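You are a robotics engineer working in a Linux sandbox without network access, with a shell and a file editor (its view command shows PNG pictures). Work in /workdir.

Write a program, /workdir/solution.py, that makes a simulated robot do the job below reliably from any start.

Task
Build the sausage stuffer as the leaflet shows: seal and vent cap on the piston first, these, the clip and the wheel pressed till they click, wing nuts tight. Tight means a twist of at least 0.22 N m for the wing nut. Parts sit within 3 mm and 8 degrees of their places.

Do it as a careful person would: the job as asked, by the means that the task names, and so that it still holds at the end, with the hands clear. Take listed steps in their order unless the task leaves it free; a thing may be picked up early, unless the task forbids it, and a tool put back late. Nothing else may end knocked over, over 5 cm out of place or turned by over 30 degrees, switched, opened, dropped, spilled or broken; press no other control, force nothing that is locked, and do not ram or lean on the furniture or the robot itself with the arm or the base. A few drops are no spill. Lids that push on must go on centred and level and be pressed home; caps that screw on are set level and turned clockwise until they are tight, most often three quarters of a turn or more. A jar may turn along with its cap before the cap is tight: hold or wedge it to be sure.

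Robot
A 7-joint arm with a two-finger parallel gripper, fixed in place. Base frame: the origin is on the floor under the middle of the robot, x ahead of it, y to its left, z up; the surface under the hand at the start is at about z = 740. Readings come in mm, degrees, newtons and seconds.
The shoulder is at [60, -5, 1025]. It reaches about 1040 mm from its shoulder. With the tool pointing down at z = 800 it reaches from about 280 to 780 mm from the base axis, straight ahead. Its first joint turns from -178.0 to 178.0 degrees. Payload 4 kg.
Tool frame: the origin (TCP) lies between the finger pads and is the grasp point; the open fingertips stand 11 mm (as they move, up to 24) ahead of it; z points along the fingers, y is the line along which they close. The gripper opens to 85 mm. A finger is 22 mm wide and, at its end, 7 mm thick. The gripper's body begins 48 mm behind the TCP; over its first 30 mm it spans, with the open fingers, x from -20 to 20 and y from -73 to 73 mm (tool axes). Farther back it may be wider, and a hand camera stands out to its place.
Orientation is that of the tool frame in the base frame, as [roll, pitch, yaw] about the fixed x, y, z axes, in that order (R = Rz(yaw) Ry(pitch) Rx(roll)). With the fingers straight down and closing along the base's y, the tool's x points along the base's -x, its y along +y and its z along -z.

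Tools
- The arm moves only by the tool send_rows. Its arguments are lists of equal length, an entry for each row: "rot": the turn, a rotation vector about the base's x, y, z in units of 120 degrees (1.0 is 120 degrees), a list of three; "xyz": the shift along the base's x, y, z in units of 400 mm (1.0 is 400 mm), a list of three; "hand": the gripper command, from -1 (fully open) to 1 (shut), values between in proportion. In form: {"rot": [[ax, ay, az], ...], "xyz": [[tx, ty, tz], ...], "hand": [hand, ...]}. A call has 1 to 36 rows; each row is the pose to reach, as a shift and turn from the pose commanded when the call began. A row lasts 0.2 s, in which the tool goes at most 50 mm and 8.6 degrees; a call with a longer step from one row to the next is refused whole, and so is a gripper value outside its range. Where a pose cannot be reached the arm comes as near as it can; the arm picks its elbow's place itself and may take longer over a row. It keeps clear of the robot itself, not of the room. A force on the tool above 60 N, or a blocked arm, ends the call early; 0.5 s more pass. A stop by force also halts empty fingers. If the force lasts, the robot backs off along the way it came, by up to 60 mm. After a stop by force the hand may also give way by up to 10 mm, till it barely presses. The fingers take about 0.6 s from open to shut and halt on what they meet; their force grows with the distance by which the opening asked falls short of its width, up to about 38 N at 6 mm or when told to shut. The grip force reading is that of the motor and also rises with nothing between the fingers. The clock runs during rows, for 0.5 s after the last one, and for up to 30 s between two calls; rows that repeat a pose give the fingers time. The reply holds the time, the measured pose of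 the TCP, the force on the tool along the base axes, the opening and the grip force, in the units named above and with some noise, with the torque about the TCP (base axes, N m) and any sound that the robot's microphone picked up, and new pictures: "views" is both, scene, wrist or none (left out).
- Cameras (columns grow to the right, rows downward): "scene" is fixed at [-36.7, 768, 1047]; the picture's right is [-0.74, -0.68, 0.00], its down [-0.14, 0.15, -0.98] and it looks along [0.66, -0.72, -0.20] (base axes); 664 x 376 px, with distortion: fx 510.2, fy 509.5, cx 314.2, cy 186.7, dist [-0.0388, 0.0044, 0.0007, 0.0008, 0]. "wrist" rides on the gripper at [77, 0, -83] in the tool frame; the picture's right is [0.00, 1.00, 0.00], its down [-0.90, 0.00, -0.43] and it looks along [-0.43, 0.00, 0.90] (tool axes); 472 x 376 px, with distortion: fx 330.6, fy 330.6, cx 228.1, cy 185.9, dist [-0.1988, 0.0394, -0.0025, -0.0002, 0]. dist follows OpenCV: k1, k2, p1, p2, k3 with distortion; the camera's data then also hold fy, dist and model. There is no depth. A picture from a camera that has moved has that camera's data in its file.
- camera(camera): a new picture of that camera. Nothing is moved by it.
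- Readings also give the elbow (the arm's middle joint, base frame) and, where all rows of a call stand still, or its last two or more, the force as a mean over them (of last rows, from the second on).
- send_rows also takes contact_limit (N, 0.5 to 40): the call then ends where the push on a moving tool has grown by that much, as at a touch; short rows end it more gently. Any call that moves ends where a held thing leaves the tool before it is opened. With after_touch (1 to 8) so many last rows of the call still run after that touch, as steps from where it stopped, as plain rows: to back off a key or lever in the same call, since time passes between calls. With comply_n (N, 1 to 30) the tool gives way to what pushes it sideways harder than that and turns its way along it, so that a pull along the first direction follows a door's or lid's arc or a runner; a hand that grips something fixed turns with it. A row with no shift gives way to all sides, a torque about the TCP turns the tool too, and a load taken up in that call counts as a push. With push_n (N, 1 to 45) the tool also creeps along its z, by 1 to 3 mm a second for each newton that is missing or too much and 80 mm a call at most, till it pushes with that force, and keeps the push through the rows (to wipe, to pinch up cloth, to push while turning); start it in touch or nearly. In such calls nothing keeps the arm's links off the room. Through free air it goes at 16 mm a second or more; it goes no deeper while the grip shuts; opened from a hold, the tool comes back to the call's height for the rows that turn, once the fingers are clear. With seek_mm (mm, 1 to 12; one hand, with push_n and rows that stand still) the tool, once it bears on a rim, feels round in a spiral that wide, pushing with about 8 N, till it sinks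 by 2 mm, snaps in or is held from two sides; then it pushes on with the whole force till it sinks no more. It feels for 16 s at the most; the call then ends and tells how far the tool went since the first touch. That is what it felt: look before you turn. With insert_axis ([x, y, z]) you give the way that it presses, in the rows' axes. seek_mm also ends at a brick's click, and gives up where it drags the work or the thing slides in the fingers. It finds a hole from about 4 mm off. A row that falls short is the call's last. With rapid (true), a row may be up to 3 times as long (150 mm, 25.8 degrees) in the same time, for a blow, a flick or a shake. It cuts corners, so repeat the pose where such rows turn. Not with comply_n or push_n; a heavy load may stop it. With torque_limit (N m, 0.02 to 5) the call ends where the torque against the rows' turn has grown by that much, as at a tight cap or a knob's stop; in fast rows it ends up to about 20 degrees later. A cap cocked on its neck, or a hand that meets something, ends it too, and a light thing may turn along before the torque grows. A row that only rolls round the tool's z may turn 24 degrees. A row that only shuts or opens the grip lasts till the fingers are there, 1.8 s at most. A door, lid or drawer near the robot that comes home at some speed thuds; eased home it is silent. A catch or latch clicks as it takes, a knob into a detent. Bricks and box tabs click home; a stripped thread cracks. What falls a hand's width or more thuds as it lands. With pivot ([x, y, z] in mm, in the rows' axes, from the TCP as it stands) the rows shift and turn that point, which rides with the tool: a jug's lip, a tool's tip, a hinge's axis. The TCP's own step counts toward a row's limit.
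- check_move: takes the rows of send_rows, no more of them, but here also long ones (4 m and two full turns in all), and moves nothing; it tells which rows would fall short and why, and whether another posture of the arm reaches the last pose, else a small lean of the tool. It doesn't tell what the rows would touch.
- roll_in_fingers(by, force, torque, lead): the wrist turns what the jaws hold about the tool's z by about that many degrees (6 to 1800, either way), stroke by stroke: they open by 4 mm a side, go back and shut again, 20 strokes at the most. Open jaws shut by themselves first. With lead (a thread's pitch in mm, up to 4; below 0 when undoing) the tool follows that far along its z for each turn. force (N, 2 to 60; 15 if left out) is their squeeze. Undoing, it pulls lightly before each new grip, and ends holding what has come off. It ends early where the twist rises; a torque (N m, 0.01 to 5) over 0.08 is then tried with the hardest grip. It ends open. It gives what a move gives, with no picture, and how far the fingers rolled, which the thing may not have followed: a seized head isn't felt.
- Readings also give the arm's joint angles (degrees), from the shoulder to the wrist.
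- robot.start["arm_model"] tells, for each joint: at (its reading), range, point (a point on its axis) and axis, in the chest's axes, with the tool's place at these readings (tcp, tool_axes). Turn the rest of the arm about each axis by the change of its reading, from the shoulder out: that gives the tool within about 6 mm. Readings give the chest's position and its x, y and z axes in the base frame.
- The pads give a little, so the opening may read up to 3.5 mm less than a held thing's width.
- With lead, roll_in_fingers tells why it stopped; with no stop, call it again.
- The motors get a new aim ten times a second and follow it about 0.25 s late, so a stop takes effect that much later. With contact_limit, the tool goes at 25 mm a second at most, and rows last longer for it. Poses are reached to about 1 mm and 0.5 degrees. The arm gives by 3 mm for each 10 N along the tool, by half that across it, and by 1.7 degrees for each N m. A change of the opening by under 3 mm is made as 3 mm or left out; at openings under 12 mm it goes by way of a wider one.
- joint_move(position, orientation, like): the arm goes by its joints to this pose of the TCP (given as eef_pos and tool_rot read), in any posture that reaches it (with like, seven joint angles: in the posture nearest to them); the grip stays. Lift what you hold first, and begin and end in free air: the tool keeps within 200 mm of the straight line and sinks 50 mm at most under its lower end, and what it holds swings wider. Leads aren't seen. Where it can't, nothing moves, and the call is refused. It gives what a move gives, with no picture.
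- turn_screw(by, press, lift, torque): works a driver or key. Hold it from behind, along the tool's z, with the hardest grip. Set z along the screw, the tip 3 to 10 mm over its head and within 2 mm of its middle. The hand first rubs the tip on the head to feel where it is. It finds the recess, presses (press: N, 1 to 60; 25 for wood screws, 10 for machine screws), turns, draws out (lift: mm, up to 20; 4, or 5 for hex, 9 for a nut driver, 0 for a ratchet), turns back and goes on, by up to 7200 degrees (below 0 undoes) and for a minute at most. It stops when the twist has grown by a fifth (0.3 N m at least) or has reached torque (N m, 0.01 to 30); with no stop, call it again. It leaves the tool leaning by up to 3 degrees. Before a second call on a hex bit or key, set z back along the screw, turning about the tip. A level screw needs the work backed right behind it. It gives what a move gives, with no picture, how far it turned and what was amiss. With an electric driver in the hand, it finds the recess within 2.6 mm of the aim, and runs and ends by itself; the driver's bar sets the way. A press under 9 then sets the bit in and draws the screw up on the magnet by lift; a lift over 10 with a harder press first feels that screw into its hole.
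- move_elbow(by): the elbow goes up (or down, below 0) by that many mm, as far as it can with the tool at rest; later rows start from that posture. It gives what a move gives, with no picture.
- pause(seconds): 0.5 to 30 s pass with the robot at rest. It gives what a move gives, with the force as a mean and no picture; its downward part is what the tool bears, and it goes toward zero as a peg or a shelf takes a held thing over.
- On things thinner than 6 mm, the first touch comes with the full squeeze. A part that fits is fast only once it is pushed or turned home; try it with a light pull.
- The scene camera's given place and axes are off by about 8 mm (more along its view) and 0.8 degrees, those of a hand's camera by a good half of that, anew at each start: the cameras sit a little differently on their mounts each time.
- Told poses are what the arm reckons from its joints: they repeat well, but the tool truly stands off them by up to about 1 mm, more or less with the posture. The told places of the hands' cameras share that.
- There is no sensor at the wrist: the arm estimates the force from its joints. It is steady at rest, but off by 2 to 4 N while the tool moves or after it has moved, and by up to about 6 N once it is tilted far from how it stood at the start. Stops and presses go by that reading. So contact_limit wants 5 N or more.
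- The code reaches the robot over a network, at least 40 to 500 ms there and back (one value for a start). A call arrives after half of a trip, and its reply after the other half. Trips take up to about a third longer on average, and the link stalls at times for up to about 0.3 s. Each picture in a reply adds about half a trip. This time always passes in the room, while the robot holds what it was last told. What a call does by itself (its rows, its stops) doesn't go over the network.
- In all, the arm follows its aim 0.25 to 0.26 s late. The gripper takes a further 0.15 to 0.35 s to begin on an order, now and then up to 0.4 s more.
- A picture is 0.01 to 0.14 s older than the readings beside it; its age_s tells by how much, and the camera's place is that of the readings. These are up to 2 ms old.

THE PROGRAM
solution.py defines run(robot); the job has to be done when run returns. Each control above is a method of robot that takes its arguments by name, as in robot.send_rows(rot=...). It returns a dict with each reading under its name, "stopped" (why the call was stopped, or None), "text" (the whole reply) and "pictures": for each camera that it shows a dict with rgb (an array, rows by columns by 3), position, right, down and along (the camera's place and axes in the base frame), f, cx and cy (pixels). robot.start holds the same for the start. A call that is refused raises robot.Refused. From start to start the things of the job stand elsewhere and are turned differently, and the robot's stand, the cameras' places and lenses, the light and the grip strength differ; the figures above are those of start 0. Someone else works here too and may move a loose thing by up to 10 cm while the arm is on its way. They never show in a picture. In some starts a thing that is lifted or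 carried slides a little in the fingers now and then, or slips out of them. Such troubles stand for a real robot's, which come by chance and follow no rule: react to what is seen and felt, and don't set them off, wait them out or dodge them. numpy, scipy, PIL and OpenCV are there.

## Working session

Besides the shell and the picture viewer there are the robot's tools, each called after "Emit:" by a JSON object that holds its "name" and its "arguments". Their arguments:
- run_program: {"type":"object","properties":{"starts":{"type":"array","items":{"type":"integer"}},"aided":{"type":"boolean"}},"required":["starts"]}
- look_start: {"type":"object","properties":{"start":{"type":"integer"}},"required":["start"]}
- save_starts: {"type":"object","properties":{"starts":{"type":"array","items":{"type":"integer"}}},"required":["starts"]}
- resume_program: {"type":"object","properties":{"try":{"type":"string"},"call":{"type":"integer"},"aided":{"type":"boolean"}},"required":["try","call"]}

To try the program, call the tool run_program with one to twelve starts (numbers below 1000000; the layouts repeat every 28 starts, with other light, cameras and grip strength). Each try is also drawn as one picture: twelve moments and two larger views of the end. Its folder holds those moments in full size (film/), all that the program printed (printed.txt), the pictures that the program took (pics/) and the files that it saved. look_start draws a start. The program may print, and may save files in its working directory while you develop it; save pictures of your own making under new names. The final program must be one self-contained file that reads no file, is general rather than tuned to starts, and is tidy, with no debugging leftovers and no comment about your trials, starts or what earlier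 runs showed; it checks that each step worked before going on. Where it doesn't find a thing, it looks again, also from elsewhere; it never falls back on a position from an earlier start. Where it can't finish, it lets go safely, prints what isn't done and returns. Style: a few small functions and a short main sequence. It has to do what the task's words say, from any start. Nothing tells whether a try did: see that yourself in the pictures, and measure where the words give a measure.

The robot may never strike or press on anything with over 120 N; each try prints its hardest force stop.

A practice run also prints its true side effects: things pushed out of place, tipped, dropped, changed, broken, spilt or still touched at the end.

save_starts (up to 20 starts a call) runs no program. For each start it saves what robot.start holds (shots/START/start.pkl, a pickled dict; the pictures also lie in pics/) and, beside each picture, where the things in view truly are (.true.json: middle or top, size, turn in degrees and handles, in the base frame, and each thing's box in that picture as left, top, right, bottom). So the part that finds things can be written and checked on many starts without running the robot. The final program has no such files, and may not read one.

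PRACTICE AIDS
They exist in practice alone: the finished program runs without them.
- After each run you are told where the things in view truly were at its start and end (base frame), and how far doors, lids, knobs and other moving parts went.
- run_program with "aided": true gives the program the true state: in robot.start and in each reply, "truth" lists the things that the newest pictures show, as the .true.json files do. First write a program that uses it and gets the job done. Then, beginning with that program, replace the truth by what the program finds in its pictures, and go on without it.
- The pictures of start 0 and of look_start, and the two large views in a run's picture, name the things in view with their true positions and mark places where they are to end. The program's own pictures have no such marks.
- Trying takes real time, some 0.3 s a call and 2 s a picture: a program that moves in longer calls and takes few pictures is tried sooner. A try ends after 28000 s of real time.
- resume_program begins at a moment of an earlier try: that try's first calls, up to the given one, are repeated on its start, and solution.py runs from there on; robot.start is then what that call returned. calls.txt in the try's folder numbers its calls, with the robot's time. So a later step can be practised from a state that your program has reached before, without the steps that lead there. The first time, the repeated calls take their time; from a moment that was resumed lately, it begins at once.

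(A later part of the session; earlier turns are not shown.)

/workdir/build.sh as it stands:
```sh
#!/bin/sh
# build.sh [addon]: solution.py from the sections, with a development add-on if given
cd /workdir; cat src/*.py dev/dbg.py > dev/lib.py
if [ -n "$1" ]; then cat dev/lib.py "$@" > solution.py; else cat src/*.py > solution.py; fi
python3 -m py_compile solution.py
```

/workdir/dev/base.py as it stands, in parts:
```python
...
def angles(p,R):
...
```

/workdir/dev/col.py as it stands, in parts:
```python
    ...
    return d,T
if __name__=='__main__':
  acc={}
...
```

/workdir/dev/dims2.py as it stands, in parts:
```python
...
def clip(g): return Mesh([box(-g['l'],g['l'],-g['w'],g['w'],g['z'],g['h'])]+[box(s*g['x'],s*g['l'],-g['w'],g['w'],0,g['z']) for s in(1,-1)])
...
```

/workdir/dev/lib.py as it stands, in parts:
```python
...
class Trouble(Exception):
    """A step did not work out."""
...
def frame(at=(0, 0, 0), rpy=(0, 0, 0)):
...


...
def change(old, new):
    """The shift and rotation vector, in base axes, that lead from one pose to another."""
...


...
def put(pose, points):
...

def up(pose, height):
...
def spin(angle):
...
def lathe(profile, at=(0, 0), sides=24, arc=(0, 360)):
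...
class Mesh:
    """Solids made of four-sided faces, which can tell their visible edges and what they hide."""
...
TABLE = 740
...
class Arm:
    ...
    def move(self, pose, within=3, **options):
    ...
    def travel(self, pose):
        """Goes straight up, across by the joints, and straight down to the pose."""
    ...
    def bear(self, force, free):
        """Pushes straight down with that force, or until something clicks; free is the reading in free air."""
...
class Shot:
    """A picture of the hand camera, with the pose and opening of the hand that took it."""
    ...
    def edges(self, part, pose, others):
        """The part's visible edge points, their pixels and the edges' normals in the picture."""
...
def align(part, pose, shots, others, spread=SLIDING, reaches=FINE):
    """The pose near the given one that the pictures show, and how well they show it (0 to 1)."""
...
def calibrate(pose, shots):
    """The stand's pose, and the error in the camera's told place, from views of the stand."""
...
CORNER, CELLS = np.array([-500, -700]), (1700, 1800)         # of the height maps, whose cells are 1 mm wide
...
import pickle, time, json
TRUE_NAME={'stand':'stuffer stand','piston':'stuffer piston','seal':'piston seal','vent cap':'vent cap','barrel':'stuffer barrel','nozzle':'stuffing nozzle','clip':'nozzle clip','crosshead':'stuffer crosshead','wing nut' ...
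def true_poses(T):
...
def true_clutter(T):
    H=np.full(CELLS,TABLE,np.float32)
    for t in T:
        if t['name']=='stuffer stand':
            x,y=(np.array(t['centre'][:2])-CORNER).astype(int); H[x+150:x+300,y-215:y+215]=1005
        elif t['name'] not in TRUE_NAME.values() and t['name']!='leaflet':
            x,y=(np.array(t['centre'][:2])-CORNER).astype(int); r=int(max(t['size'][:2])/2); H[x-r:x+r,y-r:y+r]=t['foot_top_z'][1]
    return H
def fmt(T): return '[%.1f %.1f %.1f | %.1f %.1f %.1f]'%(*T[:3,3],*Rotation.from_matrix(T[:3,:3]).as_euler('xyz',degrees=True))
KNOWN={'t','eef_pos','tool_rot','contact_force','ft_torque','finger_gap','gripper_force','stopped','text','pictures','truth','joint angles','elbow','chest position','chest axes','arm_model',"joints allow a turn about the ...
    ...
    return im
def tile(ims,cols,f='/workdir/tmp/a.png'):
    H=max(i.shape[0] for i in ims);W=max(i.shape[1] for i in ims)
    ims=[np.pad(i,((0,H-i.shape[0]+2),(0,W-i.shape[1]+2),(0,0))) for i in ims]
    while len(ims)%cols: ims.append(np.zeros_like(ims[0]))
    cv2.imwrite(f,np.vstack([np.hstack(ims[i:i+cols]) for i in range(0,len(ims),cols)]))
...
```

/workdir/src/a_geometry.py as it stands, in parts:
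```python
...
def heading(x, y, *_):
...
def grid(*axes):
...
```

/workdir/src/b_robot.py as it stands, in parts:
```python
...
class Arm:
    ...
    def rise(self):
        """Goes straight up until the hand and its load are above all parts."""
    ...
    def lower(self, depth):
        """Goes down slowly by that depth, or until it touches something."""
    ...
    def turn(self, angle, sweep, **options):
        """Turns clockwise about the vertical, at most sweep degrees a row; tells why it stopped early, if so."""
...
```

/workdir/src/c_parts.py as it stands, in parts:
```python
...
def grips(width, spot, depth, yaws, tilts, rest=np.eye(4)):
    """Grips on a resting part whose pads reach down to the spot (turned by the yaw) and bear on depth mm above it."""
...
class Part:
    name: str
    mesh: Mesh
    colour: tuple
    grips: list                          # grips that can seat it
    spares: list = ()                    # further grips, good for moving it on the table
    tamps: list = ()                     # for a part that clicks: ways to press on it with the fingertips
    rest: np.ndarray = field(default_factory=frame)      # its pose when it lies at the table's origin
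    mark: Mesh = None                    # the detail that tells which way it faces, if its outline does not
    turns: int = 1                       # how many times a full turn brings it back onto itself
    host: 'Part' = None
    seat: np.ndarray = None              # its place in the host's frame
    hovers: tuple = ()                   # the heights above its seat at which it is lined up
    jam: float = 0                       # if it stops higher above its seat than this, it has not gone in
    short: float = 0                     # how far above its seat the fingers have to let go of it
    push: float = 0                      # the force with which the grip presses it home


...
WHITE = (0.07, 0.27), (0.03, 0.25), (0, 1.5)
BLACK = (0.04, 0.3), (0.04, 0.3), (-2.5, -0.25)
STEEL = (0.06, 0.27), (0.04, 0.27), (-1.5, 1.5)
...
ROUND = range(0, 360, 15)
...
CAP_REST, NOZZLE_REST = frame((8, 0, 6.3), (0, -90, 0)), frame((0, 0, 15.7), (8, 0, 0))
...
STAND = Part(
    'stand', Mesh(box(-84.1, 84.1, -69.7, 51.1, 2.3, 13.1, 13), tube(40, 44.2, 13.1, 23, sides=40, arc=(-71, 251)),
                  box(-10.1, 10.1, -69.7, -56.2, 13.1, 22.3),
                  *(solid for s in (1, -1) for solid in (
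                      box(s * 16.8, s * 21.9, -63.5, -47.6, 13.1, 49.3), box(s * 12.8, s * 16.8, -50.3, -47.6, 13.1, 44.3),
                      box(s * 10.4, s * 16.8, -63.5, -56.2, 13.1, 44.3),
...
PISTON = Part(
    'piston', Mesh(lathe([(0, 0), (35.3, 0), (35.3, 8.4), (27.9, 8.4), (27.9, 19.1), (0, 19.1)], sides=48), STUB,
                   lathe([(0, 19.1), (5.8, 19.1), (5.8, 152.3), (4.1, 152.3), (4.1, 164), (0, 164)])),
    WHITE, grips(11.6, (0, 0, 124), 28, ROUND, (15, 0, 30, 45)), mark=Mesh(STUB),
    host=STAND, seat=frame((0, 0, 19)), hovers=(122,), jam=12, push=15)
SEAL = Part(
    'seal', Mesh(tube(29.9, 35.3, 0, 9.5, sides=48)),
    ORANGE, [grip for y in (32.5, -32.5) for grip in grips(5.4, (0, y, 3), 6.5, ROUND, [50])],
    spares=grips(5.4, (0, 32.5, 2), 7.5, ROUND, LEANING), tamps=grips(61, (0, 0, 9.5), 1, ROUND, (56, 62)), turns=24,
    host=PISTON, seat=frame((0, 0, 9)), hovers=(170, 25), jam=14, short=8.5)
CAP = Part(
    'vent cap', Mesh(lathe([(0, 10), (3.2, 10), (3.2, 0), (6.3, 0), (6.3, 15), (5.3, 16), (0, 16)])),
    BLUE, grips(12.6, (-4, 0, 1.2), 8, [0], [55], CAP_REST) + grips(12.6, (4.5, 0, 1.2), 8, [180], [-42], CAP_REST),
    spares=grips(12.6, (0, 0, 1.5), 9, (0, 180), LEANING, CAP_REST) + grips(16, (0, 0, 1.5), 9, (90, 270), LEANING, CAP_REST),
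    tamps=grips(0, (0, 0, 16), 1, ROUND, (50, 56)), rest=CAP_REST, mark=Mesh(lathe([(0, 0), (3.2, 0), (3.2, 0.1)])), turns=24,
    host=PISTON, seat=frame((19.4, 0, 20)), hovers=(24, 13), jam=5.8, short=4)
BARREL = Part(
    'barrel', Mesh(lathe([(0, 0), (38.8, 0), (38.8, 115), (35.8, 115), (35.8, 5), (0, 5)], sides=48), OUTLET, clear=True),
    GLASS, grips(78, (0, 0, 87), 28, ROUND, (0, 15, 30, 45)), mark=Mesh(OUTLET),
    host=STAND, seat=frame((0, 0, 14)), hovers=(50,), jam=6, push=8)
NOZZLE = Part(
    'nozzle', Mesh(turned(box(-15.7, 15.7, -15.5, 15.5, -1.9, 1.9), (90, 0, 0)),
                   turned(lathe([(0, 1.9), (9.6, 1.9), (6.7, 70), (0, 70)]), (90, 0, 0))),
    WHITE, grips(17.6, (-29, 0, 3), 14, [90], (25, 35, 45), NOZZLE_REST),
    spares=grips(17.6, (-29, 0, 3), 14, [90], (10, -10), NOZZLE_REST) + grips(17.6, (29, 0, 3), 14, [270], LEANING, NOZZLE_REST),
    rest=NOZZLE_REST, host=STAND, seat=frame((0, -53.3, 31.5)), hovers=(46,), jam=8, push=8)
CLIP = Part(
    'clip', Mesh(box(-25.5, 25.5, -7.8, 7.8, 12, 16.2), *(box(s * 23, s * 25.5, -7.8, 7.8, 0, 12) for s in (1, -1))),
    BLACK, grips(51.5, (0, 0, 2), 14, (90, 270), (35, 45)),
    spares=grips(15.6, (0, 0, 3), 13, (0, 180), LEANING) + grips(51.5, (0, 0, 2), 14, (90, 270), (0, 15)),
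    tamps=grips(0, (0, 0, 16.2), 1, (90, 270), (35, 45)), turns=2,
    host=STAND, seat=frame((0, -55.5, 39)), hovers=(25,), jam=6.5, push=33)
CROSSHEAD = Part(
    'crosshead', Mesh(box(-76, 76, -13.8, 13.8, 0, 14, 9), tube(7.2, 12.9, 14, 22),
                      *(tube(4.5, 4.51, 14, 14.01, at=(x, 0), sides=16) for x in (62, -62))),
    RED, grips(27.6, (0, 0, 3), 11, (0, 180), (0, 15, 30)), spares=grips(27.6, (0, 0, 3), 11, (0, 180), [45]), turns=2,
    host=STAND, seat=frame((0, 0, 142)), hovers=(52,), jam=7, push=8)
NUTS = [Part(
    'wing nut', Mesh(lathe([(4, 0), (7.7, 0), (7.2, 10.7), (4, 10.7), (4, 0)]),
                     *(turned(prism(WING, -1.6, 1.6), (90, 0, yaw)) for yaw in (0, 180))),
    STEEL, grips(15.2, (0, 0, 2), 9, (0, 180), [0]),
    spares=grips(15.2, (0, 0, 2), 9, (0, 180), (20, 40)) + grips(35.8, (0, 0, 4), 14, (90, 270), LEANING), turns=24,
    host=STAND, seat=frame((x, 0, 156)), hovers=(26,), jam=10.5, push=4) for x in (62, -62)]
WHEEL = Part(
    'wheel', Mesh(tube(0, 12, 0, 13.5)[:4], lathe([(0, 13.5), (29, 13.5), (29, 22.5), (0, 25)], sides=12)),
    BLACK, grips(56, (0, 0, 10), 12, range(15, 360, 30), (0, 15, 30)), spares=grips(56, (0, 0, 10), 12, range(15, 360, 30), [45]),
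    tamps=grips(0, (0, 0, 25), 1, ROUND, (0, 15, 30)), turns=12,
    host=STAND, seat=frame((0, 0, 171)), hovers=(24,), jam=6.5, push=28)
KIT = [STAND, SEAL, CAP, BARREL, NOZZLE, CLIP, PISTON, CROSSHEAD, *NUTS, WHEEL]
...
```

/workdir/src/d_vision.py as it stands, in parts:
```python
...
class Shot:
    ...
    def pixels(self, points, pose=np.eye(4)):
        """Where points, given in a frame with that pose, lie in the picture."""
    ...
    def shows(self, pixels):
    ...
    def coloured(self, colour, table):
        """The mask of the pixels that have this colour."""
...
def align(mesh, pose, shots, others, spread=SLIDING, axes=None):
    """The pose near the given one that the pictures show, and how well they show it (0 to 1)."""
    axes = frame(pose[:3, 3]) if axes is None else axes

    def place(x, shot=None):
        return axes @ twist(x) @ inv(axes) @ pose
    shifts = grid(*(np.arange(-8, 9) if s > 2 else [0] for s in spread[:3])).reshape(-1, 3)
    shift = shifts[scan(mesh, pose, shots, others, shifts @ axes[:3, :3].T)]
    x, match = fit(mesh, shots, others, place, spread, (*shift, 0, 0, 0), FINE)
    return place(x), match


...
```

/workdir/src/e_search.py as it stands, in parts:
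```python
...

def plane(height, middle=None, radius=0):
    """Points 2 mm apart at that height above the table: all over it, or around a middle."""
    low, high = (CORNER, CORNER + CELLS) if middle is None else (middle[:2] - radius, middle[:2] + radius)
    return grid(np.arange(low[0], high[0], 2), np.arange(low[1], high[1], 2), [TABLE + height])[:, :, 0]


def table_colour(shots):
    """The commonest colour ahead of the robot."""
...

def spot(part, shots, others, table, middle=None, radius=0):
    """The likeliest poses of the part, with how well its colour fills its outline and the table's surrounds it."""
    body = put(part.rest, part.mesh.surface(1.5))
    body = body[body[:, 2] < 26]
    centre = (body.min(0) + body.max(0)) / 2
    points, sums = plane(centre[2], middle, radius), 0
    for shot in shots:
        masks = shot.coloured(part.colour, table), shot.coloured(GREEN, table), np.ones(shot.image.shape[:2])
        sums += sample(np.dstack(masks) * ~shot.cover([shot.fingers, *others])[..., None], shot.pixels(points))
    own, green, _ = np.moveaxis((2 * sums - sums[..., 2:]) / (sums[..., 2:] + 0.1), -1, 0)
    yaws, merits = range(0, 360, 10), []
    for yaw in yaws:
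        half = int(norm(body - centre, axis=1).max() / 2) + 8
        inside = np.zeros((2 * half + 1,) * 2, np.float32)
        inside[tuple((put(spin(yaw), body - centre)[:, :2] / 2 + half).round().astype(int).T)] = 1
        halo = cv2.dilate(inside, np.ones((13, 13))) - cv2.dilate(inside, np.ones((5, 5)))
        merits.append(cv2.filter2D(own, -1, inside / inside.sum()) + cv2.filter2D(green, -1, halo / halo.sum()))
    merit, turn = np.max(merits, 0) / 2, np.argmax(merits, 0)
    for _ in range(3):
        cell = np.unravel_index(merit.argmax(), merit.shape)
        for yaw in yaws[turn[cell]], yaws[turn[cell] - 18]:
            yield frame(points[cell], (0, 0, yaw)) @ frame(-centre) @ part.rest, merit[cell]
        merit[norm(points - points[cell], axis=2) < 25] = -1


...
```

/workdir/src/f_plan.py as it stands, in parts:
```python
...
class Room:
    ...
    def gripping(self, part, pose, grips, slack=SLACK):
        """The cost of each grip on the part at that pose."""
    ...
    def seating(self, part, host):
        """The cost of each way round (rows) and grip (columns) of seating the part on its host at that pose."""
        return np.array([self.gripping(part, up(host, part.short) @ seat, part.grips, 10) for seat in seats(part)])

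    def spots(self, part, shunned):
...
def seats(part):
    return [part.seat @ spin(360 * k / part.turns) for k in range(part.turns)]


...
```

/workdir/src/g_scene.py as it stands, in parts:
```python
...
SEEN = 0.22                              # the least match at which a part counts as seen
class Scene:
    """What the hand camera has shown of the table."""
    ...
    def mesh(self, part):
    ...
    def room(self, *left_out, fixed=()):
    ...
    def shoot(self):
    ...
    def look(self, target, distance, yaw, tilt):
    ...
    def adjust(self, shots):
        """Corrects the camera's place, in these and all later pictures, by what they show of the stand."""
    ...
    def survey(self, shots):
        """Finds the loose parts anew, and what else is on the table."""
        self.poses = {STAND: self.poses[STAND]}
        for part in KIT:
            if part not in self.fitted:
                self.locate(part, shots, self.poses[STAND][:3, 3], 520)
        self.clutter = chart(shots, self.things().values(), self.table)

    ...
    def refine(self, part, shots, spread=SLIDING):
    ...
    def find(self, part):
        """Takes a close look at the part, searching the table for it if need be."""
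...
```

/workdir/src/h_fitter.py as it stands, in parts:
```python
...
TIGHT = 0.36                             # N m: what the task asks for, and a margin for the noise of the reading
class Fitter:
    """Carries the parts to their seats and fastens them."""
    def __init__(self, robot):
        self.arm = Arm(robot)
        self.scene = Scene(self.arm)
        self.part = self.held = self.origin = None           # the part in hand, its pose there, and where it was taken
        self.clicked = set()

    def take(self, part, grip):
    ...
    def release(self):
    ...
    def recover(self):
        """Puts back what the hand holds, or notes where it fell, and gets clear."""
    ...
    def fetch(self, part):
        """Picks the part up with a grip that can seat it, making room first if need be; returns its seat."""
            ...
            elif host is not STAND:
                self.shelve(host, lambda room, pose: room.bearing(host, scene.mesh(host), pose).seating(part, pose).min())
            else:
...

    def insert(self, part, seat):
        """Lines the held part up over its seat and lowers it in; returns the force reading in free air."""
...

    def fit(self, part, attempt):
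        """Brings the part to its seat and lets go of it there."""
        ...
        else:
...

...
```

View /workdir/start0/pics/000_scene.png

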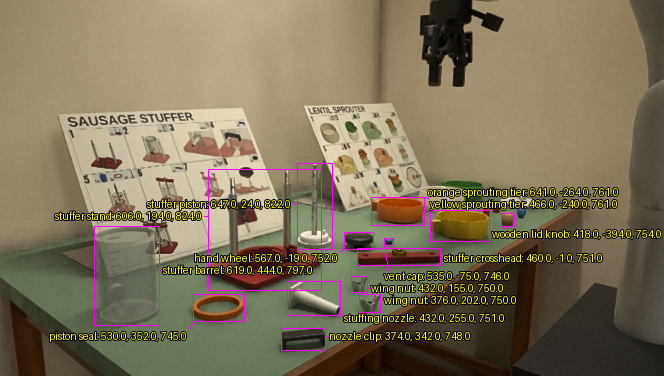

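```bash
cd /workdir; python3 - <<'E'
import re
def sub(f,a,b,n=1):
    s=open(f).read(); assert a in s,(f,a); open(f,'w').write(s.replace(a,b) if n==0 else s.replace(a,b,n))
f='src/c_parts.py'
sub(f,"    turns: int = 1                       # how many times a full turn brings it back onto itself\n","    ways: list = (0,)                    # the turns about the vertical in which it can go on its seat\n")
sub(f,"(56, 62)), turns=24,","(56, 62)), ways=ROUND,")
sub(f,"    tamps=grips(0, (0, 0, 16), 1, ROUND, (50, 56)), rest=CAP_REST, mark=Mesh(lathe([(0, 0), (3.2, 0), (3.2, 0.1)])), turns=24,\n",
      "    tamps=grips(0, (0, 0, 16), 1, range(120, 241, 15), (50, 56)), rest=CAP_REST, ways=range(-60, 61, 15),\n    mark=Mesh(lathe([(0, 0), (3.2, 0), (3.2, 0.1)])),\n")
sub(f,"turns=2,","ways=(0, 180),",0)
sub(f,"LEANING), turns=24,","LEANING), ways=ROUND,")
sub(f,"turns=12,","ways=ROUND[::2],")
f='src/f_plan.py'
sub(f,"part.seat @ spin(360 * k / part.turns) for k in range(part.turns)]","part.seat @ spin(way) for way in part.ways]\n\n\ndef cheapest(options, costs, complaint):\n    if not np.isfinite(costs).any():\n        raise Trouble(complaint)\n    return options[np.argmin(costs)]")
sub(f,"""        return np.array([self.gripping(part, up(host, part.short) @ seat, part.grips, 10) for seat in seats(part)])
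""","""        costs = np.array([self.gripping(part, up(host, part.short) @ seat, part.grips, 10) for seat in seats(part)])
        return costs + (self.tamping(part, host).min() if part.short else 0)

    def tamping(self, part, host):
        return self.gripping(part, up(host, 4) @ part.seat, part.tamps, 0)
""")
f='src/h_fitter.py'
sub(f,"room.bearing(host, scene.mesh(host), pose).seating(part, pose).min())","room.seating(SEAL, pose).min() + room.seating(CAP, pose).min())")
s=open(f).read()
s=s[:s.index("    def fit(self, part, attempt):")]+'''    def fit(self, part):
        """Brings the part to its seat and lets go of it there."""
        arm = self.arm
        seat, clicks = self.fetch(part), arm.clicks
        free = self.insert(part, seat)
        arm.load = None
        if part.push and arm.clicks == clicks:
            arm.bear(part.push, free)
        if part.short:
            arm.move(up(arm.pose, 1.5), within=1)
        else:
            arm.bear(1, free)
        self.release()
        if arm.clicks > clicks:
            self.clicked.add(part)
        self.seats[part] = seat

    def tamp(self, part):
        """Presses on the seated part with the fingertips until it clicks."""
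        arm, scene, host = self.arm, self.scene, part.host
        press = cheapest(part.tamps, scene.room(fixed=KIT).tamping(part, scene.poses[host]), 'there is no room to press it')

        def goal(height):
            return up(scene.poses[host] @ part.seat @ press.pose, height)
        arm.rise()
        arm.grip(press.width)
        arm.travel(goal(35))
        scene.refine(host, [scene.shoot()], (3, 3, 0, 0, 0, 0.5))
        arm.move(goal(9), within=0.5)
        free, clicks = arm.force, arm.clicks
        arm.lower(13)
        arm.bear(34, free)
        arm.move(goal(35))
        if arm.clicks == clicks:
            raise Trouble('it has not clicked')
        self.clicked.add(part)

    def tighten(self, nut):
        """Turns the nut down its stud, half a turn at a stroke, until it is tight."""
        arm, grip = self.arm, nut.grips[0]
        hold = up(self.scene.poses[STAND] @ self.seats[nut] @ grip.pose, 1)
        arm.grip(46)
        arm.travel(hold)
        for _ in range(24):
            arm.turn(-180 * ((160 - arm.angles[6]) // 180), 20)
            arm.move(hold @ spin(heading(*(inv(hold) @ arm.pose)[:, 0])), within=0.7)
            arm.grip(grip.width - 8)
            if arm.gap < grip.width - 4:
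                raise Trouble('the fingers missed it')
            tight = arm.turn(min(180, arm.angles[6] + 160), 8, torque_limit=0.22) and self.cinch()
            arm.grip(46)
            if tight:
                return arm.move(up(arm.pose, 50))
        raise Trouble('it does not get tight')

    def cinch(self):
        """Turns on in small steps while the nut resists; tells whether it has got tight."""
        for step in range(16):
            torque = self.arm.torque(6)
            if torque > TIGHT or step > 3 and torque < 0.12:
                return torque > TIGHT
            self.arm.turn(4, 4)

    def mount(self, part, attempt):
        """Seats the part, unless it already sits there, and fastens it."""
        if attempt:
            self.scene.find(part.host)
        if not (part in self.seats and self.scene.confirm(part, self.seats[part])):
            self.fit(part)
            if not self.scene.confirm(part, self.seats[part]):
                raise Trouble('it is not on its seat')
        if part.tamps and part not in self.clicked:
            self.tamp(part)
        if part in NUTS:
            self.tighten(part)
'''
s=s.replace("        self.clicked = set()\n","        self.seats, self.clicked = {}, set()                 # where parts were let go on their hosts; those that clicked\n")
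open(f,'w').write(s)
open('src/g_scene.py','a').write('''
    def confirm(self, part, seat):
        """Tells whether the part is seen on that seat: from where the hand is, or else from elsewhere."""
        self.fitted = tuple(other for other in self.fitted if other is not part)
        self.poses[part] = pose = up(self.poses[part.host], part.short) @ seat
        for view in (None, (230, 0, 40), (230, 50, 15)):
            shot = self.look(put(pose, part.mesh.corners.mean(0)), *view) if view else self.shoot()
            if align(self.mesh(part), pose, [shot], self.things(part).values(), (1, 1, 5, 1, 1, 5))[1] > SEEN:
                self.fitted += (part,)
                break
        del self.poses[part]
        return part in self.fitted
''')
open('src/i_main.py','w').write('''

# ---------------------------------------------------------------- the job

def persist(fitter, name, step):
    """Tries a step a few times, getting clear after each failure; tells whether it worked."""
    for attempt in range(5):
        try:
            if attempt:
                fitter.recover()
            step(attempt)
            return True
        except Trouble as trouble:
            print(f'Trying to {name}: {trouble}.')
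    return False


def run(robot):
    fitter = Fitter(robot)
    steps = [(f'fit the {part.name}', partial(fitter.mount, part)) for part in KIT[1:]]
    steps.insert(2, ('bring the stand within reach', fitter.draw_stand))
    steps.insert(0, ('find the parts', fitter.scene.begin))
    while steps and persist(fitter, *steps[0]):
        del steps[0]
    persist(fitter, 'get clear', lambda attempt: fitter.recover())
    print('Not done: ' + ', '.join(name for name, _ in steps) + '.' if steps else 'The sausage stuffer is built.')
''')
E
cat > dev/dbg.py <<'E'


# ======== development helpers
import pickle, time, json, sys
TRUE_NAME={'stand':'stuffer stand','piston':'stuffer piston','seal':'piston seal','vent cap':'vent cap','barrel':'stuffer barrel','nozzle':'stuffing nozzle','clip':'nozzle clip','crosshead':'stuffer crosshead','wing nut':'wing nut','wheel':'hand wheel'}
def true_poses(T):
    out={}
    for p in KIT:
        c=[t for t in T if t['name']==TRUE_NAME[p.name]]
        if p in NUTS: c=sorted(c,key=lambda t:t['centre'][1])[NUTS.index(p):]
        if not c: continue
        t=c[0]; off={'stand':9,'barrel':5.5,'nozzle':33.7}.get(p.name,0)
        out[p]=frame((*t['centre'][:2],TABLE),(0,0,t['yaw']))@frame((0,off,0))@p.rest
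    return out
def true_clutter(T):
    H=np.full(CELLS,TABLE,np.float32)
    for t in T:
        if t['name']=='stuffer stand':
            x,y=(np.array(t['centre'][:2])-CORNER).astype(int); H[x+150:x+300,y-215:y+215]=1005
        elif t['name'] not in TRUE_NAME.values() and t['name']!='leaflet':
            x,y=(np.array(t['centre'][:2])-CORNER).astype(int); r=int(max(t['size'][:2])/2); H[x-r:x+r,max(0,y-r):max(0,y+r)]=t['foot_top_z'][1]
    return H
def fmt(T): return '[%.1f %.1f %.1f | %.1f %.1f %.1f]'%(*T[:3,3],*Rotation.from_matrix(T[:3,:3]).as_euler('xyz',degrees=True))
def vec(v,n=1): return '('+' '.join('%.*f'%(n,x) for x in v)+')'
def overlay(shot,things,others=(),scale=2):
    im=(255*(shot.picture['rgb'][:,:,::-1]/255.)**.75).astype(np.uint8); im=cv2.resize(im,None,fx=scale,fy=scale,interpolation=cv2.INTER_CUBIC)
    things=list(things)
    for k,(m,T) in enumerate(things):
        for u in shot.edges(m,T,list(others))[1]: cv2.circle(im,tuple(np.round((u+.5)*scale-.5).astype(int)),0,(255,255,0),2 if scale>2 else 1)
    return im
def tile(ims,cols,f='/workdir/tmp/a.png'):
    H=max(i.shape[0] for i in ims);W=max(i.shape[1] for i in ims)
    ims=[np.pad(i,((0,H-i.shape[0]+2),(0,W-i.shape[1]+2),(0,0))) for i in ims]
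    while len(ims)%cols: ims.append(np.zeros_like(ims[0]))
    cv2.imwrite(f,np.vstack([np.hstack(ims[i:i+cols]) for i in range(0,len(ims),cols)]))
E
cat > dev/o1.py <<'E'
# offline: survey on saved sweeps
from lib import *
import glob
def load(f):
    d=pickle.load(open(f,'rb')); T=list(d['truth'])
    for s in d['shots']:
        for t in s['truth']:
            if not any(u['name']==t['name'] and norm(np.subtract(u['centre'],t['centre']))<5 for u in T): T.append(t)
    return d,T
def start(f):
    d,T=load(f); S=[Shot(s['pic'],s['tool'],s['gap']) for s in d['shots']]
    sc=Scene(None); t=time.time()
    sc.table=table_colour(S)
    sc.poses[STAND]=max((calibrate(p,S) for p,_ in islice(spot(STAND,S,[],sc.table),2)),key=lambda f:f[2])[0]
    sc.adjust(S); t1=time.time(); sc.survey(S); t2=time.time()
    return sc,S,T,(t1-t,t2-t1)
if __name__=='__main__':
  ims=[]
  for f in sorted(glob.glob('/workdir/runs/019*/survey.pkl'))[int(sys.argv[1]):int(sys.argv[2])]:
    sc,S,T,tt=start(f); P=true_poses(T); out=[]
    for p in KIT:
        if p not in sc.poses: out.append(p.name+' MISSING'); continue
        if p not in P: out.append(p.name+' notruth'); continue
        tp=P[p] if p not in NUTS else min((P[n] for n in NUTS if n in P),key=lambda q:norm(q[:3,3]-sc.poses[p][:3,3]))
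        c=p.mesh.corners.mean(0); e=norm((put(tp,c)-put(sc.poses[p],c))[:2]); a=change(tp,sc.poses[p])[5]
        out.append('%s %.0f/%.0f'%(p.name[:4],e,a))
    print(f.split('/')[-2],vec(tt),' '.join(out))
    r=sc.room(); im=np.clip((r.tight-738)*1.0,0,255)**.5*16; ims.append(cv2.resize(im.astype(np.uint8)[::-1,::-1],None,fx=.5,fy=.5)[...,None].repeat(3,2))
  tile(ims,2)
E
./build.sh; cd dev; python3 o1.py 0 4
```

```text
019_start33 (2.1 17.0) stan 2/-0 seal 1/-29 vent 1/174 barr 3/1 nozz 1/-0 clip 1/-180 pist 6/136 cros 1/-180 wing 1/1 wing 1/1 whee 1/106
019_start34 (2.1 17.2) stan 1/0 seal 1/19 vent 3/170 barr 0/-0 nozz 1/-0 clip 1/-0 pist 5/132 cros 0/0 wing 1/-1 wing 1/0 whee 1/-127
019_start36 (1.9 17.2) stan 1/0 seal 2/-93 vent 3/176 barr 2/-0 nozz 2/0 clip 2/-180 pist 6/122 cros 1/-180 wing 1/1 wing 1/0 whee 1/-162
019_start38 (2.0 19.1) stan 1/-0 seal 1/-143 vent 1/0 barr 1/1 nozz 1/0 clip 73/97 pist 5/139 cros 1/0 wing 1/-0 wing 1/180 whee 1/-35
```

View /workdir/tmp/a.png

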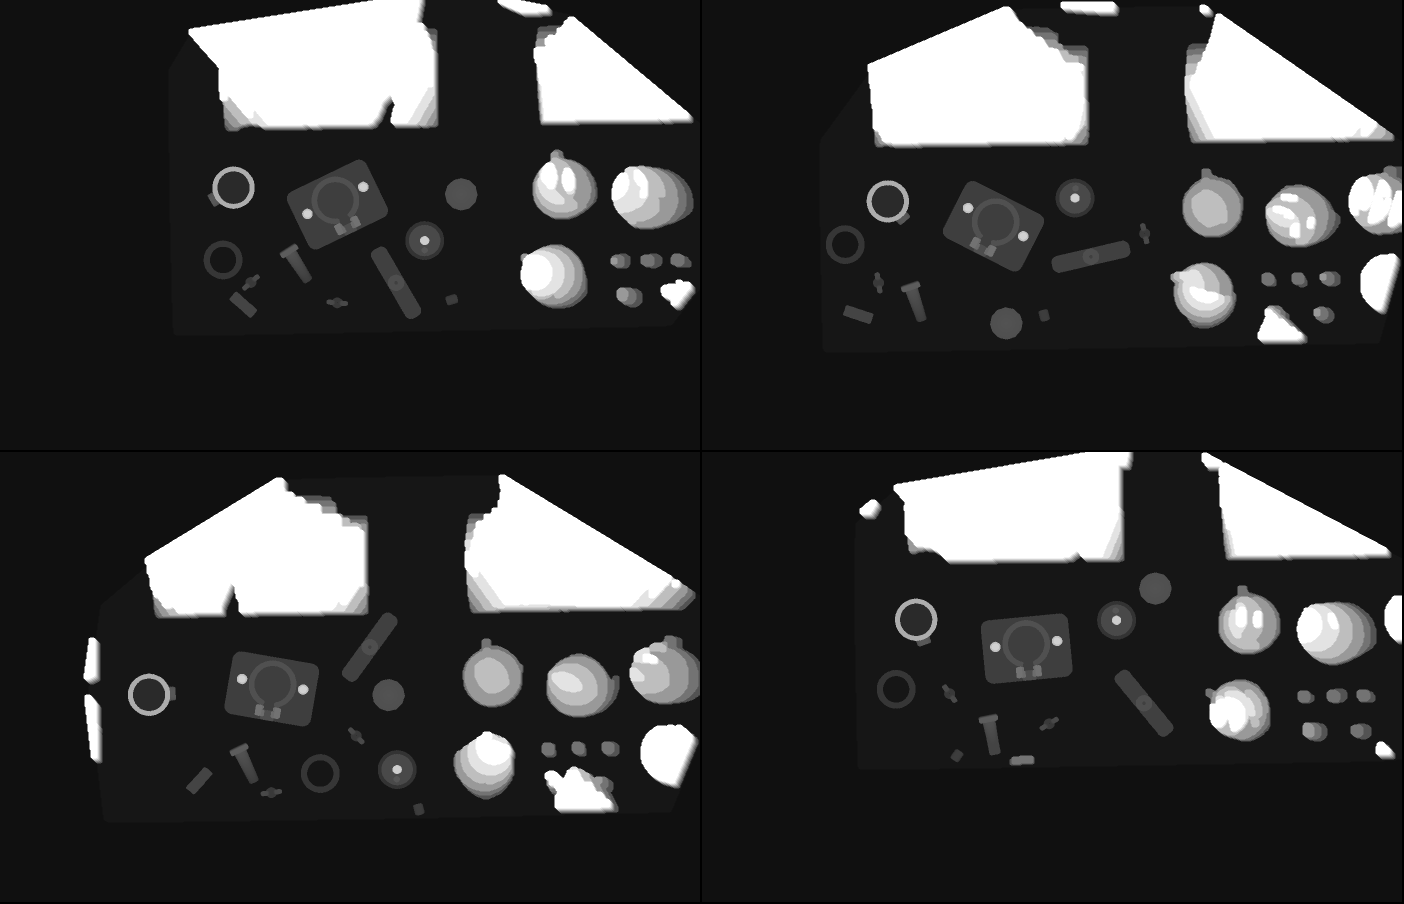

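```bash
cd /workdir/dev; cat > o2.py <<'E'
from o1 import *
import cProfile,pstats
pr=cProfile.Profile(); pr.enable()
sc,S,T,tt=start('/workdir/runs/019_start38/survey.pkl')
pr.disable(); pstats.Stats(pr).sort_stats('cumtime').print_stats(22)
P=true_poses(T); print(fmt(P[CLIP]),fmt(sc.poses[CLIP]),fmt(sc.poses[WHEEL]))
oth=sc.things(CLIP,PISTON,CROSSHEAD,*NUTS,WHEEL).values()
for pose,fill in spot(CLIP,S,oth,sc.table,sc.poses[STAND][:3,3],520):
    p,m=align(CLIP.mesh,pose,S,oth); print(fmt(pose),fill,fmt(p),m)
tile([overlay(s,sc.things().values(),scale=1) for s in S],3,'/workdir/tmp/b.png')
E
python3 o2.py | cut -c1-150
```

```text
         10778761 function calls (10777673 primitive calls) in 24.004 seconds

   Ordered by: cumulative time
   List reduced from 251 to 22 due to restriction <22>

   ncalls  tottime  percall  cumtime  percall filename:lineno(function)
        1    0.000    0.000   24.004   24.004 /workdir/dev/o1.py:10(start)
        1    0.001    0.001   21.486   21.486 /workdir/dev/lib.py:821(survey)
       11    0.001    0.000   20.846    1.895 /workdir/dev/lib.py:829(locate)
       80    0.469    0.006   12.992    0.162 /workdir/dev/lib.py:617(spot)
       64    0.002    0.000    9.228    0.144 /workdir/dev/lib.py:565(align)
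      864    9.201    0.011    9.201    0.011 {filter2D}
       67    0.121    0.002    8.036    0.120 /workdir/dev/lib.py:539(fit)
     3123    0.258    0.000    6.477    0.002 /workdir/dev/lib.py:486(edges)
    21006    1.119    0.000    4.720    0.000 /workdir/dev/lib.py:140(hides)
    18894    1.725    0.000    3.104    0.000 /workdir/dev/lib.py:460(pixels)
       64    0.139    0.002    2.284    0.036 /workdir/dev/lib.py:529(scan)
4861/3773    0.001    0.000    2.125    0.001 {built-in method builtins.max}
        3    0.002    0.001    2.124    0.708 /workdir/dev/o1.py:14(<genexpr>)
     1681    0.334    0.000    1.363    0.001 /workdir/dev/lib.py:510(seek)
   101146    1.270    0.000    1.270    0.000 {method 'reduce' of 'numpy.ufunc' objects}
     5580    0.011    0.000    1.164    0.000 /workdir/dev/lib.py:524(sample)
        3    0.000    0.000    1.106    0.369 /workdir/dev/lib.py:577(calibrate)
    64849    0.903    0.000    0.910    0.000 /workdir/dev/lib.py:44(put)


[432.0 258.0 740.0 | 0.0 0.0 -86.0] [472.4 318.2 740.0 | 0.0 0.0 11.2] [776.4 -7.3 740.0 | 0.0 0.0 60.1]
[789.5 -7.0 740.0 | 0.0 0.0 80.0] 0.59439206 [790.0 -10.2 740.0 | 0.0 0.0 82.1] 0.27452011378308205
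[789.5 -7.0 740.0 | 0.0 0.0 -100.0] 0.59439206 [790.2 -9.8 740.0 | 0.0 0.0 -97.8] 0.2690390922095862
[471.5 317.0 740.0 | 0.0 0.0 10.0] 0.43372172 [472.4 318.2 740.0 | 0.0 0.0 11.2] 0.48720459000460753
[471.5 317.0 740.0 | 0.0 0.0 -170.0] 0.43372172 [472.4 318.2 740.0 | 0.0 0.0 -168.5] 0.47990777243502103
[767.5 5.0 740.0 | 0.0 0.0 30.0] 0.42026782 [767.7 6.7 740.0 | 0.0 0.0 28.9] 0.28689930894991184
[767.5 5.0 740.0 | 0.0 0.0 -150.0] 0.42026782 [772.7 8.2 740.0 | 0.0 0.0 -146.5] 0.3287185900929047
```

View /workdir/tmp/b.png

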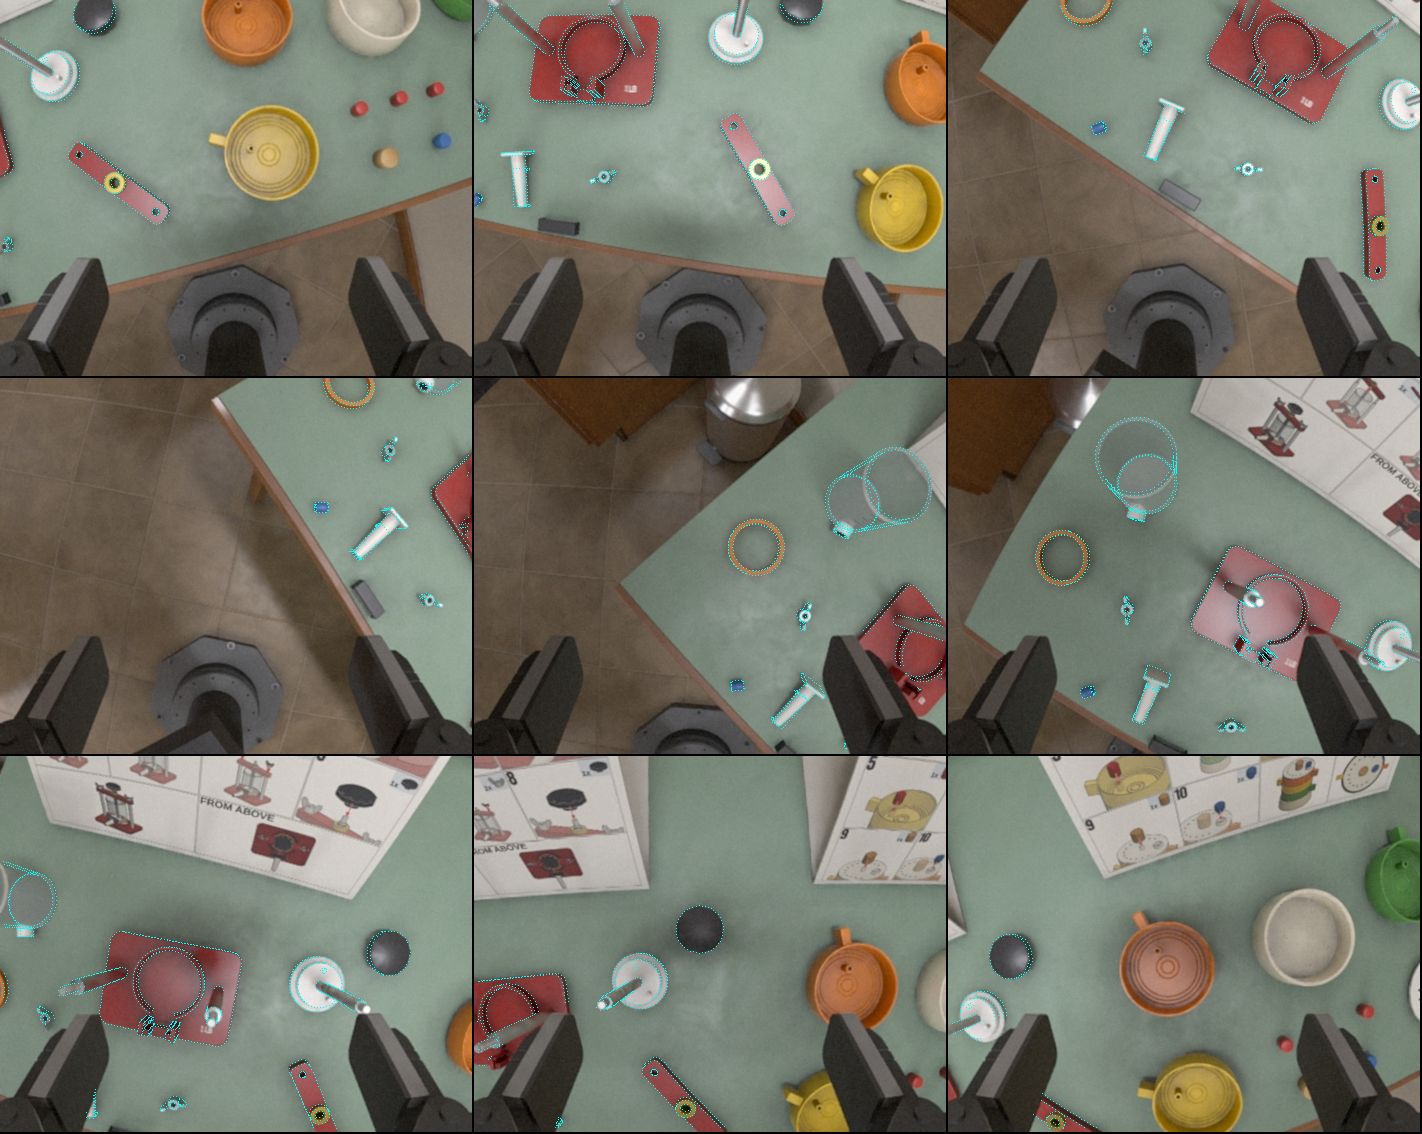

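```bash
cd /workdir; cat > dev/ed.py <<'E'
def sub(f,a,b,n=1):
    f='/workdir/src/'+f if '/' not in f else f
    s=open(f).read(); assert a in s,(f,a); open(f,'w').write(s.replace(a,b) if n==0 else s.replace(a,b,n))
E
cd dev; python3 - <<'E'
from ed import *
sub('e_search.py',"""    own, green, _ = np.moveaxis((2 * sums - sums[..., 2:]) / (sums[..., 2:] + 0.1), -1, 0)
    yaws, merits = range(0, 360, 10), []
""","""    own, green, _ = np.moveaxis(2 * sums / (sums[..., 2:] + 0.1) - 1, -1, 0)
    yaws, merits = range(0, 360, 360 if part in (SEAL, PISTON, WHEEL) else 10), []
""")
sub('e_search.py',"""        for yaw in yaws[turn[cell]], yaws[turn[cell] - 18]:
""","""        for yaw in {yaws[turn[cell]], yaws[turn[cell] - len(yaws) // 2]}:
""")
sub('e_search.py',"""    low, high = (CORNER, CORNER + CELLS) if middle is None else (middle[:2] - radius, middle[:2] + radius)
    return grid(np.arange(low[0], high[0], 2), np.arange(low[1], high[1], 2), [TABLE + height])[:, :, 0]
""","""    low, high = np.maximum(CORNER, middle[:2] - radius), np.minimum(CORNER + CELLS, middle[:2] + radius)
    return grid(np.arange(low[0], high[0], 2), np.arange(low[1], high[1], 2), [TABLE + height])[:, :, 0]
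""")
sub('e_search.py',"def plane(height, middle=None, radius=0):","def plane(height, middle=CORNER, radius=np.inf):")
sub('e_search.py',"table, middle=None, radius=0):","table, middle=CORNER, radius=np.inf):")
sub('c_parts.py',"(-2.5, -0.25)","(-2.5, 0)")
sub('g_scene.py',"        for part in KIT:\n            if part not in self.fitted:","        for part in BARREL, PISTON, CROSSHEAD, SEAL, WHEEL, NOZZLE, CLIP, CAP, *NUTS:\n            if part not in self.fitted:")
sub('d_vision.py',"""    axes = frame(pose[:3, 3]) if axes is None else axes
""","""    axes = frame(pose[:3, 3]) if axes is None else axes
    shots = [shot for shot in shots if shot.shows(shot.pixels(mesh.corners, pose)).any()]
""")
E
cd ..; ./build.sh; cd dev; (python3 o1.py 0 5 & python3 o1.py 5 10; wait)
```

```text
019_start42 (5.7 11.8) stan 2/-0 seal 1/140 vent 2/176 barr 1/0 nozz 1/0 clip 1/0 pist 5/140 cros 1/-180 wing 1/-0 wing 2/179 whee 1/126
019_start45 (6.3 13.2) stan 2/-0 seal 2/97 vent 1/3 barr 2/-0 nozz 2/0 clip 1/180 pist 6/146 cros 2/-180 wing 2/1 wing 2/1 whee 2/-58
019_start48 (7.3 11.7) stan 0/0 seal 1/-52 vent 1/-0 barr 1/0 nozz 1/-0 clip 1/-0 pist 5/149 cros 1/0 wing 1/-180 wing 0/-95 whee 1/-53
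019_start53 (5.1 10.4) stan 1/-0 seal 1/-75 vent 1/2 barr 2/1 nozz 1/-1 clip 1/-180 pist 1/26 cros 1/180 wing 1/0 wing 402/-135 whee 1/-46
019_start55 (3.2 12.4) stan 2/-0 seal 1/44 vent 2/-177 barr 2/0 nozz 1/-1 clip 1/179 pist 6/149 cros 1/-180 wing 1/-180 wing 2/0 whee 2/101
019_start33 (6.5 13.6) stan 2/-0 seal 2/-27 vent 1/174 barr 3/1 nozz 1/-0 clip 1/-0 pist 1/-42 cros 1/0 wing 1/1 wing 1/1 whee 1/-132
019_start34 (5.5 11.9) stan 1/-0 seal 1/19 vent 3/172 barr 0/-0 nozz 1/-0 clip 1/-0 pist 5/132 cros 0/0 wing 1/-1 wing 1/0 whee 1/174
019_start36 (6.8 11.6) stan 1/0 seal 2/87 vent 3/175 barr 2/-0 nozz 2/0 clip 2/-180 pist 3/-56 cros 1/-180 wing 1/1 wing 1/0 whee 1/139
019_start38 (6.3 12.8) stan 1/-1 seal 1/36 vent 1/0 barr 1/1 nozz 1/0 clip 2/-0 pist 5/138 cros 1/0 wing 1/-0 wing 1/180 whee 1/-95
019_start41 (4.1 11.6) stan 1/-0 seal 2/42 vent 1/-2 barr 3/5 nozz 1/-0 clip 2/-180 pist 1/-30 cros 1/-0 wing 1/-180 wing 1/179 whee 1/27
```

```bash
cd /workdir/dev; cat > o2.py <<'E'
from o1 import *
ims=[]
for n in (48,53):
    sc,S,T,tt=start('/workdir/runs/019_start%d/survey.pkl'%n)
    P=true_poses(T); print(*[fmt(P[k]) for k in NUTS]); print(*[fmt(sc.poses[k]) for k in NUTS])
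    oth=sc.things(*NUTS).values()
    for pose,fill in spot(NUTS[0],S,oth,sc.table,sc.poses[STAND][:3,3],520):
        p,m=align(NUTS[0].mesh,pose,S,oth); print(fmt(pose),fill,fmt(p),m)
    for k in NUTS:
        print('true',align(k.mesh,P[k],S,oth)[1])
        for s in S:
            u=s.pixels(put(P[k],(0,0,8))).astype(int)
            if s.shows(u) and u[1]<270 and min(u)>30:
                c=s.picture['rgb'][u[1]-30:u[1]+30,u[0]-30:u[0]+30,::-1]; m=s.coloured(STEEL,sc.table)[u[1]-30:u[1]+30,u[0]-30:u[0]+30]
                ims.append(cv2.resize(np.vstack([c,np.uint8(m*255)[...,None].repeat(3,2)]),None,fx=3,fy=3))
tile(ims,7,'/workdir/tmp/b.png')
E
python3 o2.py | cut -c1-150
```

```text
[542.0 19.0 740.0 | 0.0 0.0 -40.0] [406.0 363.0 740.0 | 0.0 0.0 176.0]
[541.6 19.6 740.0 | 0.0 0.0 140.4] [406.1 362.7 740.0 | 0.0 0.0 81.3]
[542.0 19.5 740.0 | 0.0 0.0 -40.0] 0.5807079 [541.5 19.6 740.0 | 0.0 0.0 -39.6] 0.7768310683772905
[542.0 19.5 740.0 | 0.0 0.0 140.0] 0.5807079 [541.6 19.6 740.0 | 0.0 0.0 140.4] 0.7823394536475687
[406.0 363.5 740.0 | 0.0 0.0 80.0] 0.48553693 [406.1 362.7 740.0 | 0.0 0.0 81.3] 0.4858985150744252
[406.0 363.5 740.0 | 0.0 0.0 -100.0] 0.48553693 [406.0 362.6 740.0 | 0.0 0.0 -98.4] 0.4835617566258988
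[802.0 -34.5 740.0 | 0.0 0.0 -70.0] 0.47141367 [801.5 -39.0 740.0 | 0.0 0.0 -68.1] 0.40912993433751543
[802.0 -34.5 740.0 | 0.0 0.0 110.0] 0.47141367 [801.5 -39.0 740.0 | 0.0 0.0 112.2] 0.4297903920077147
true 0.776576385293491
true 0.7519180243227392
[459.0 33.0 740.0 | 0.0 0.0 51.0] [671.0 377.0 740.0 | 0.0 0.0 -116.0]
[671.8 376.0 740.0 | 0.0 0.0 -115.7] [871.4 28.2 740.0 | 0.0 0.0 109.3]
[671.4 376.1 740.0 | 0.0 0.0 -120.0] 0.581579 [671.8 376.0 740.0 | 0.0 0.0 -115.7] 0.7246660172545517
[671.4 376.1 740.0 | 0.0 0.0 60.0] 0.581579 [671.8 376.0 740.0 | 0.0 0.0 64.3] 0.7224699340680883
[873.4 36.1 740.0 | 0.0 0.0 -70.0] 0.47986054 [871.3 28.4 740.0 | 0.0 0.0 -71.3] 0.3806334121979511
[873.4 36.1 740.0 | 0.0 0.0 110.0] 0.47986054 [871.4 28.2 740.0 | 0.0 0.0 109.3] 0.39308757366355557
[885.4 -195.9 740.0 | 0.0 0.0 -160.0] 0.47423923 [884.2 -202.8 740.0 | 0.0 0.0 -157.2] 0.3458641643537473
[885.4 -195.9 740.0 | 0.0 0.0 20.0] 0.47423923 [891.7 -193.1 740.0 | 0.0 0.0 20.6] 0.309838562391366
true 0.7011937091746453
true 0.7234922357129189
```

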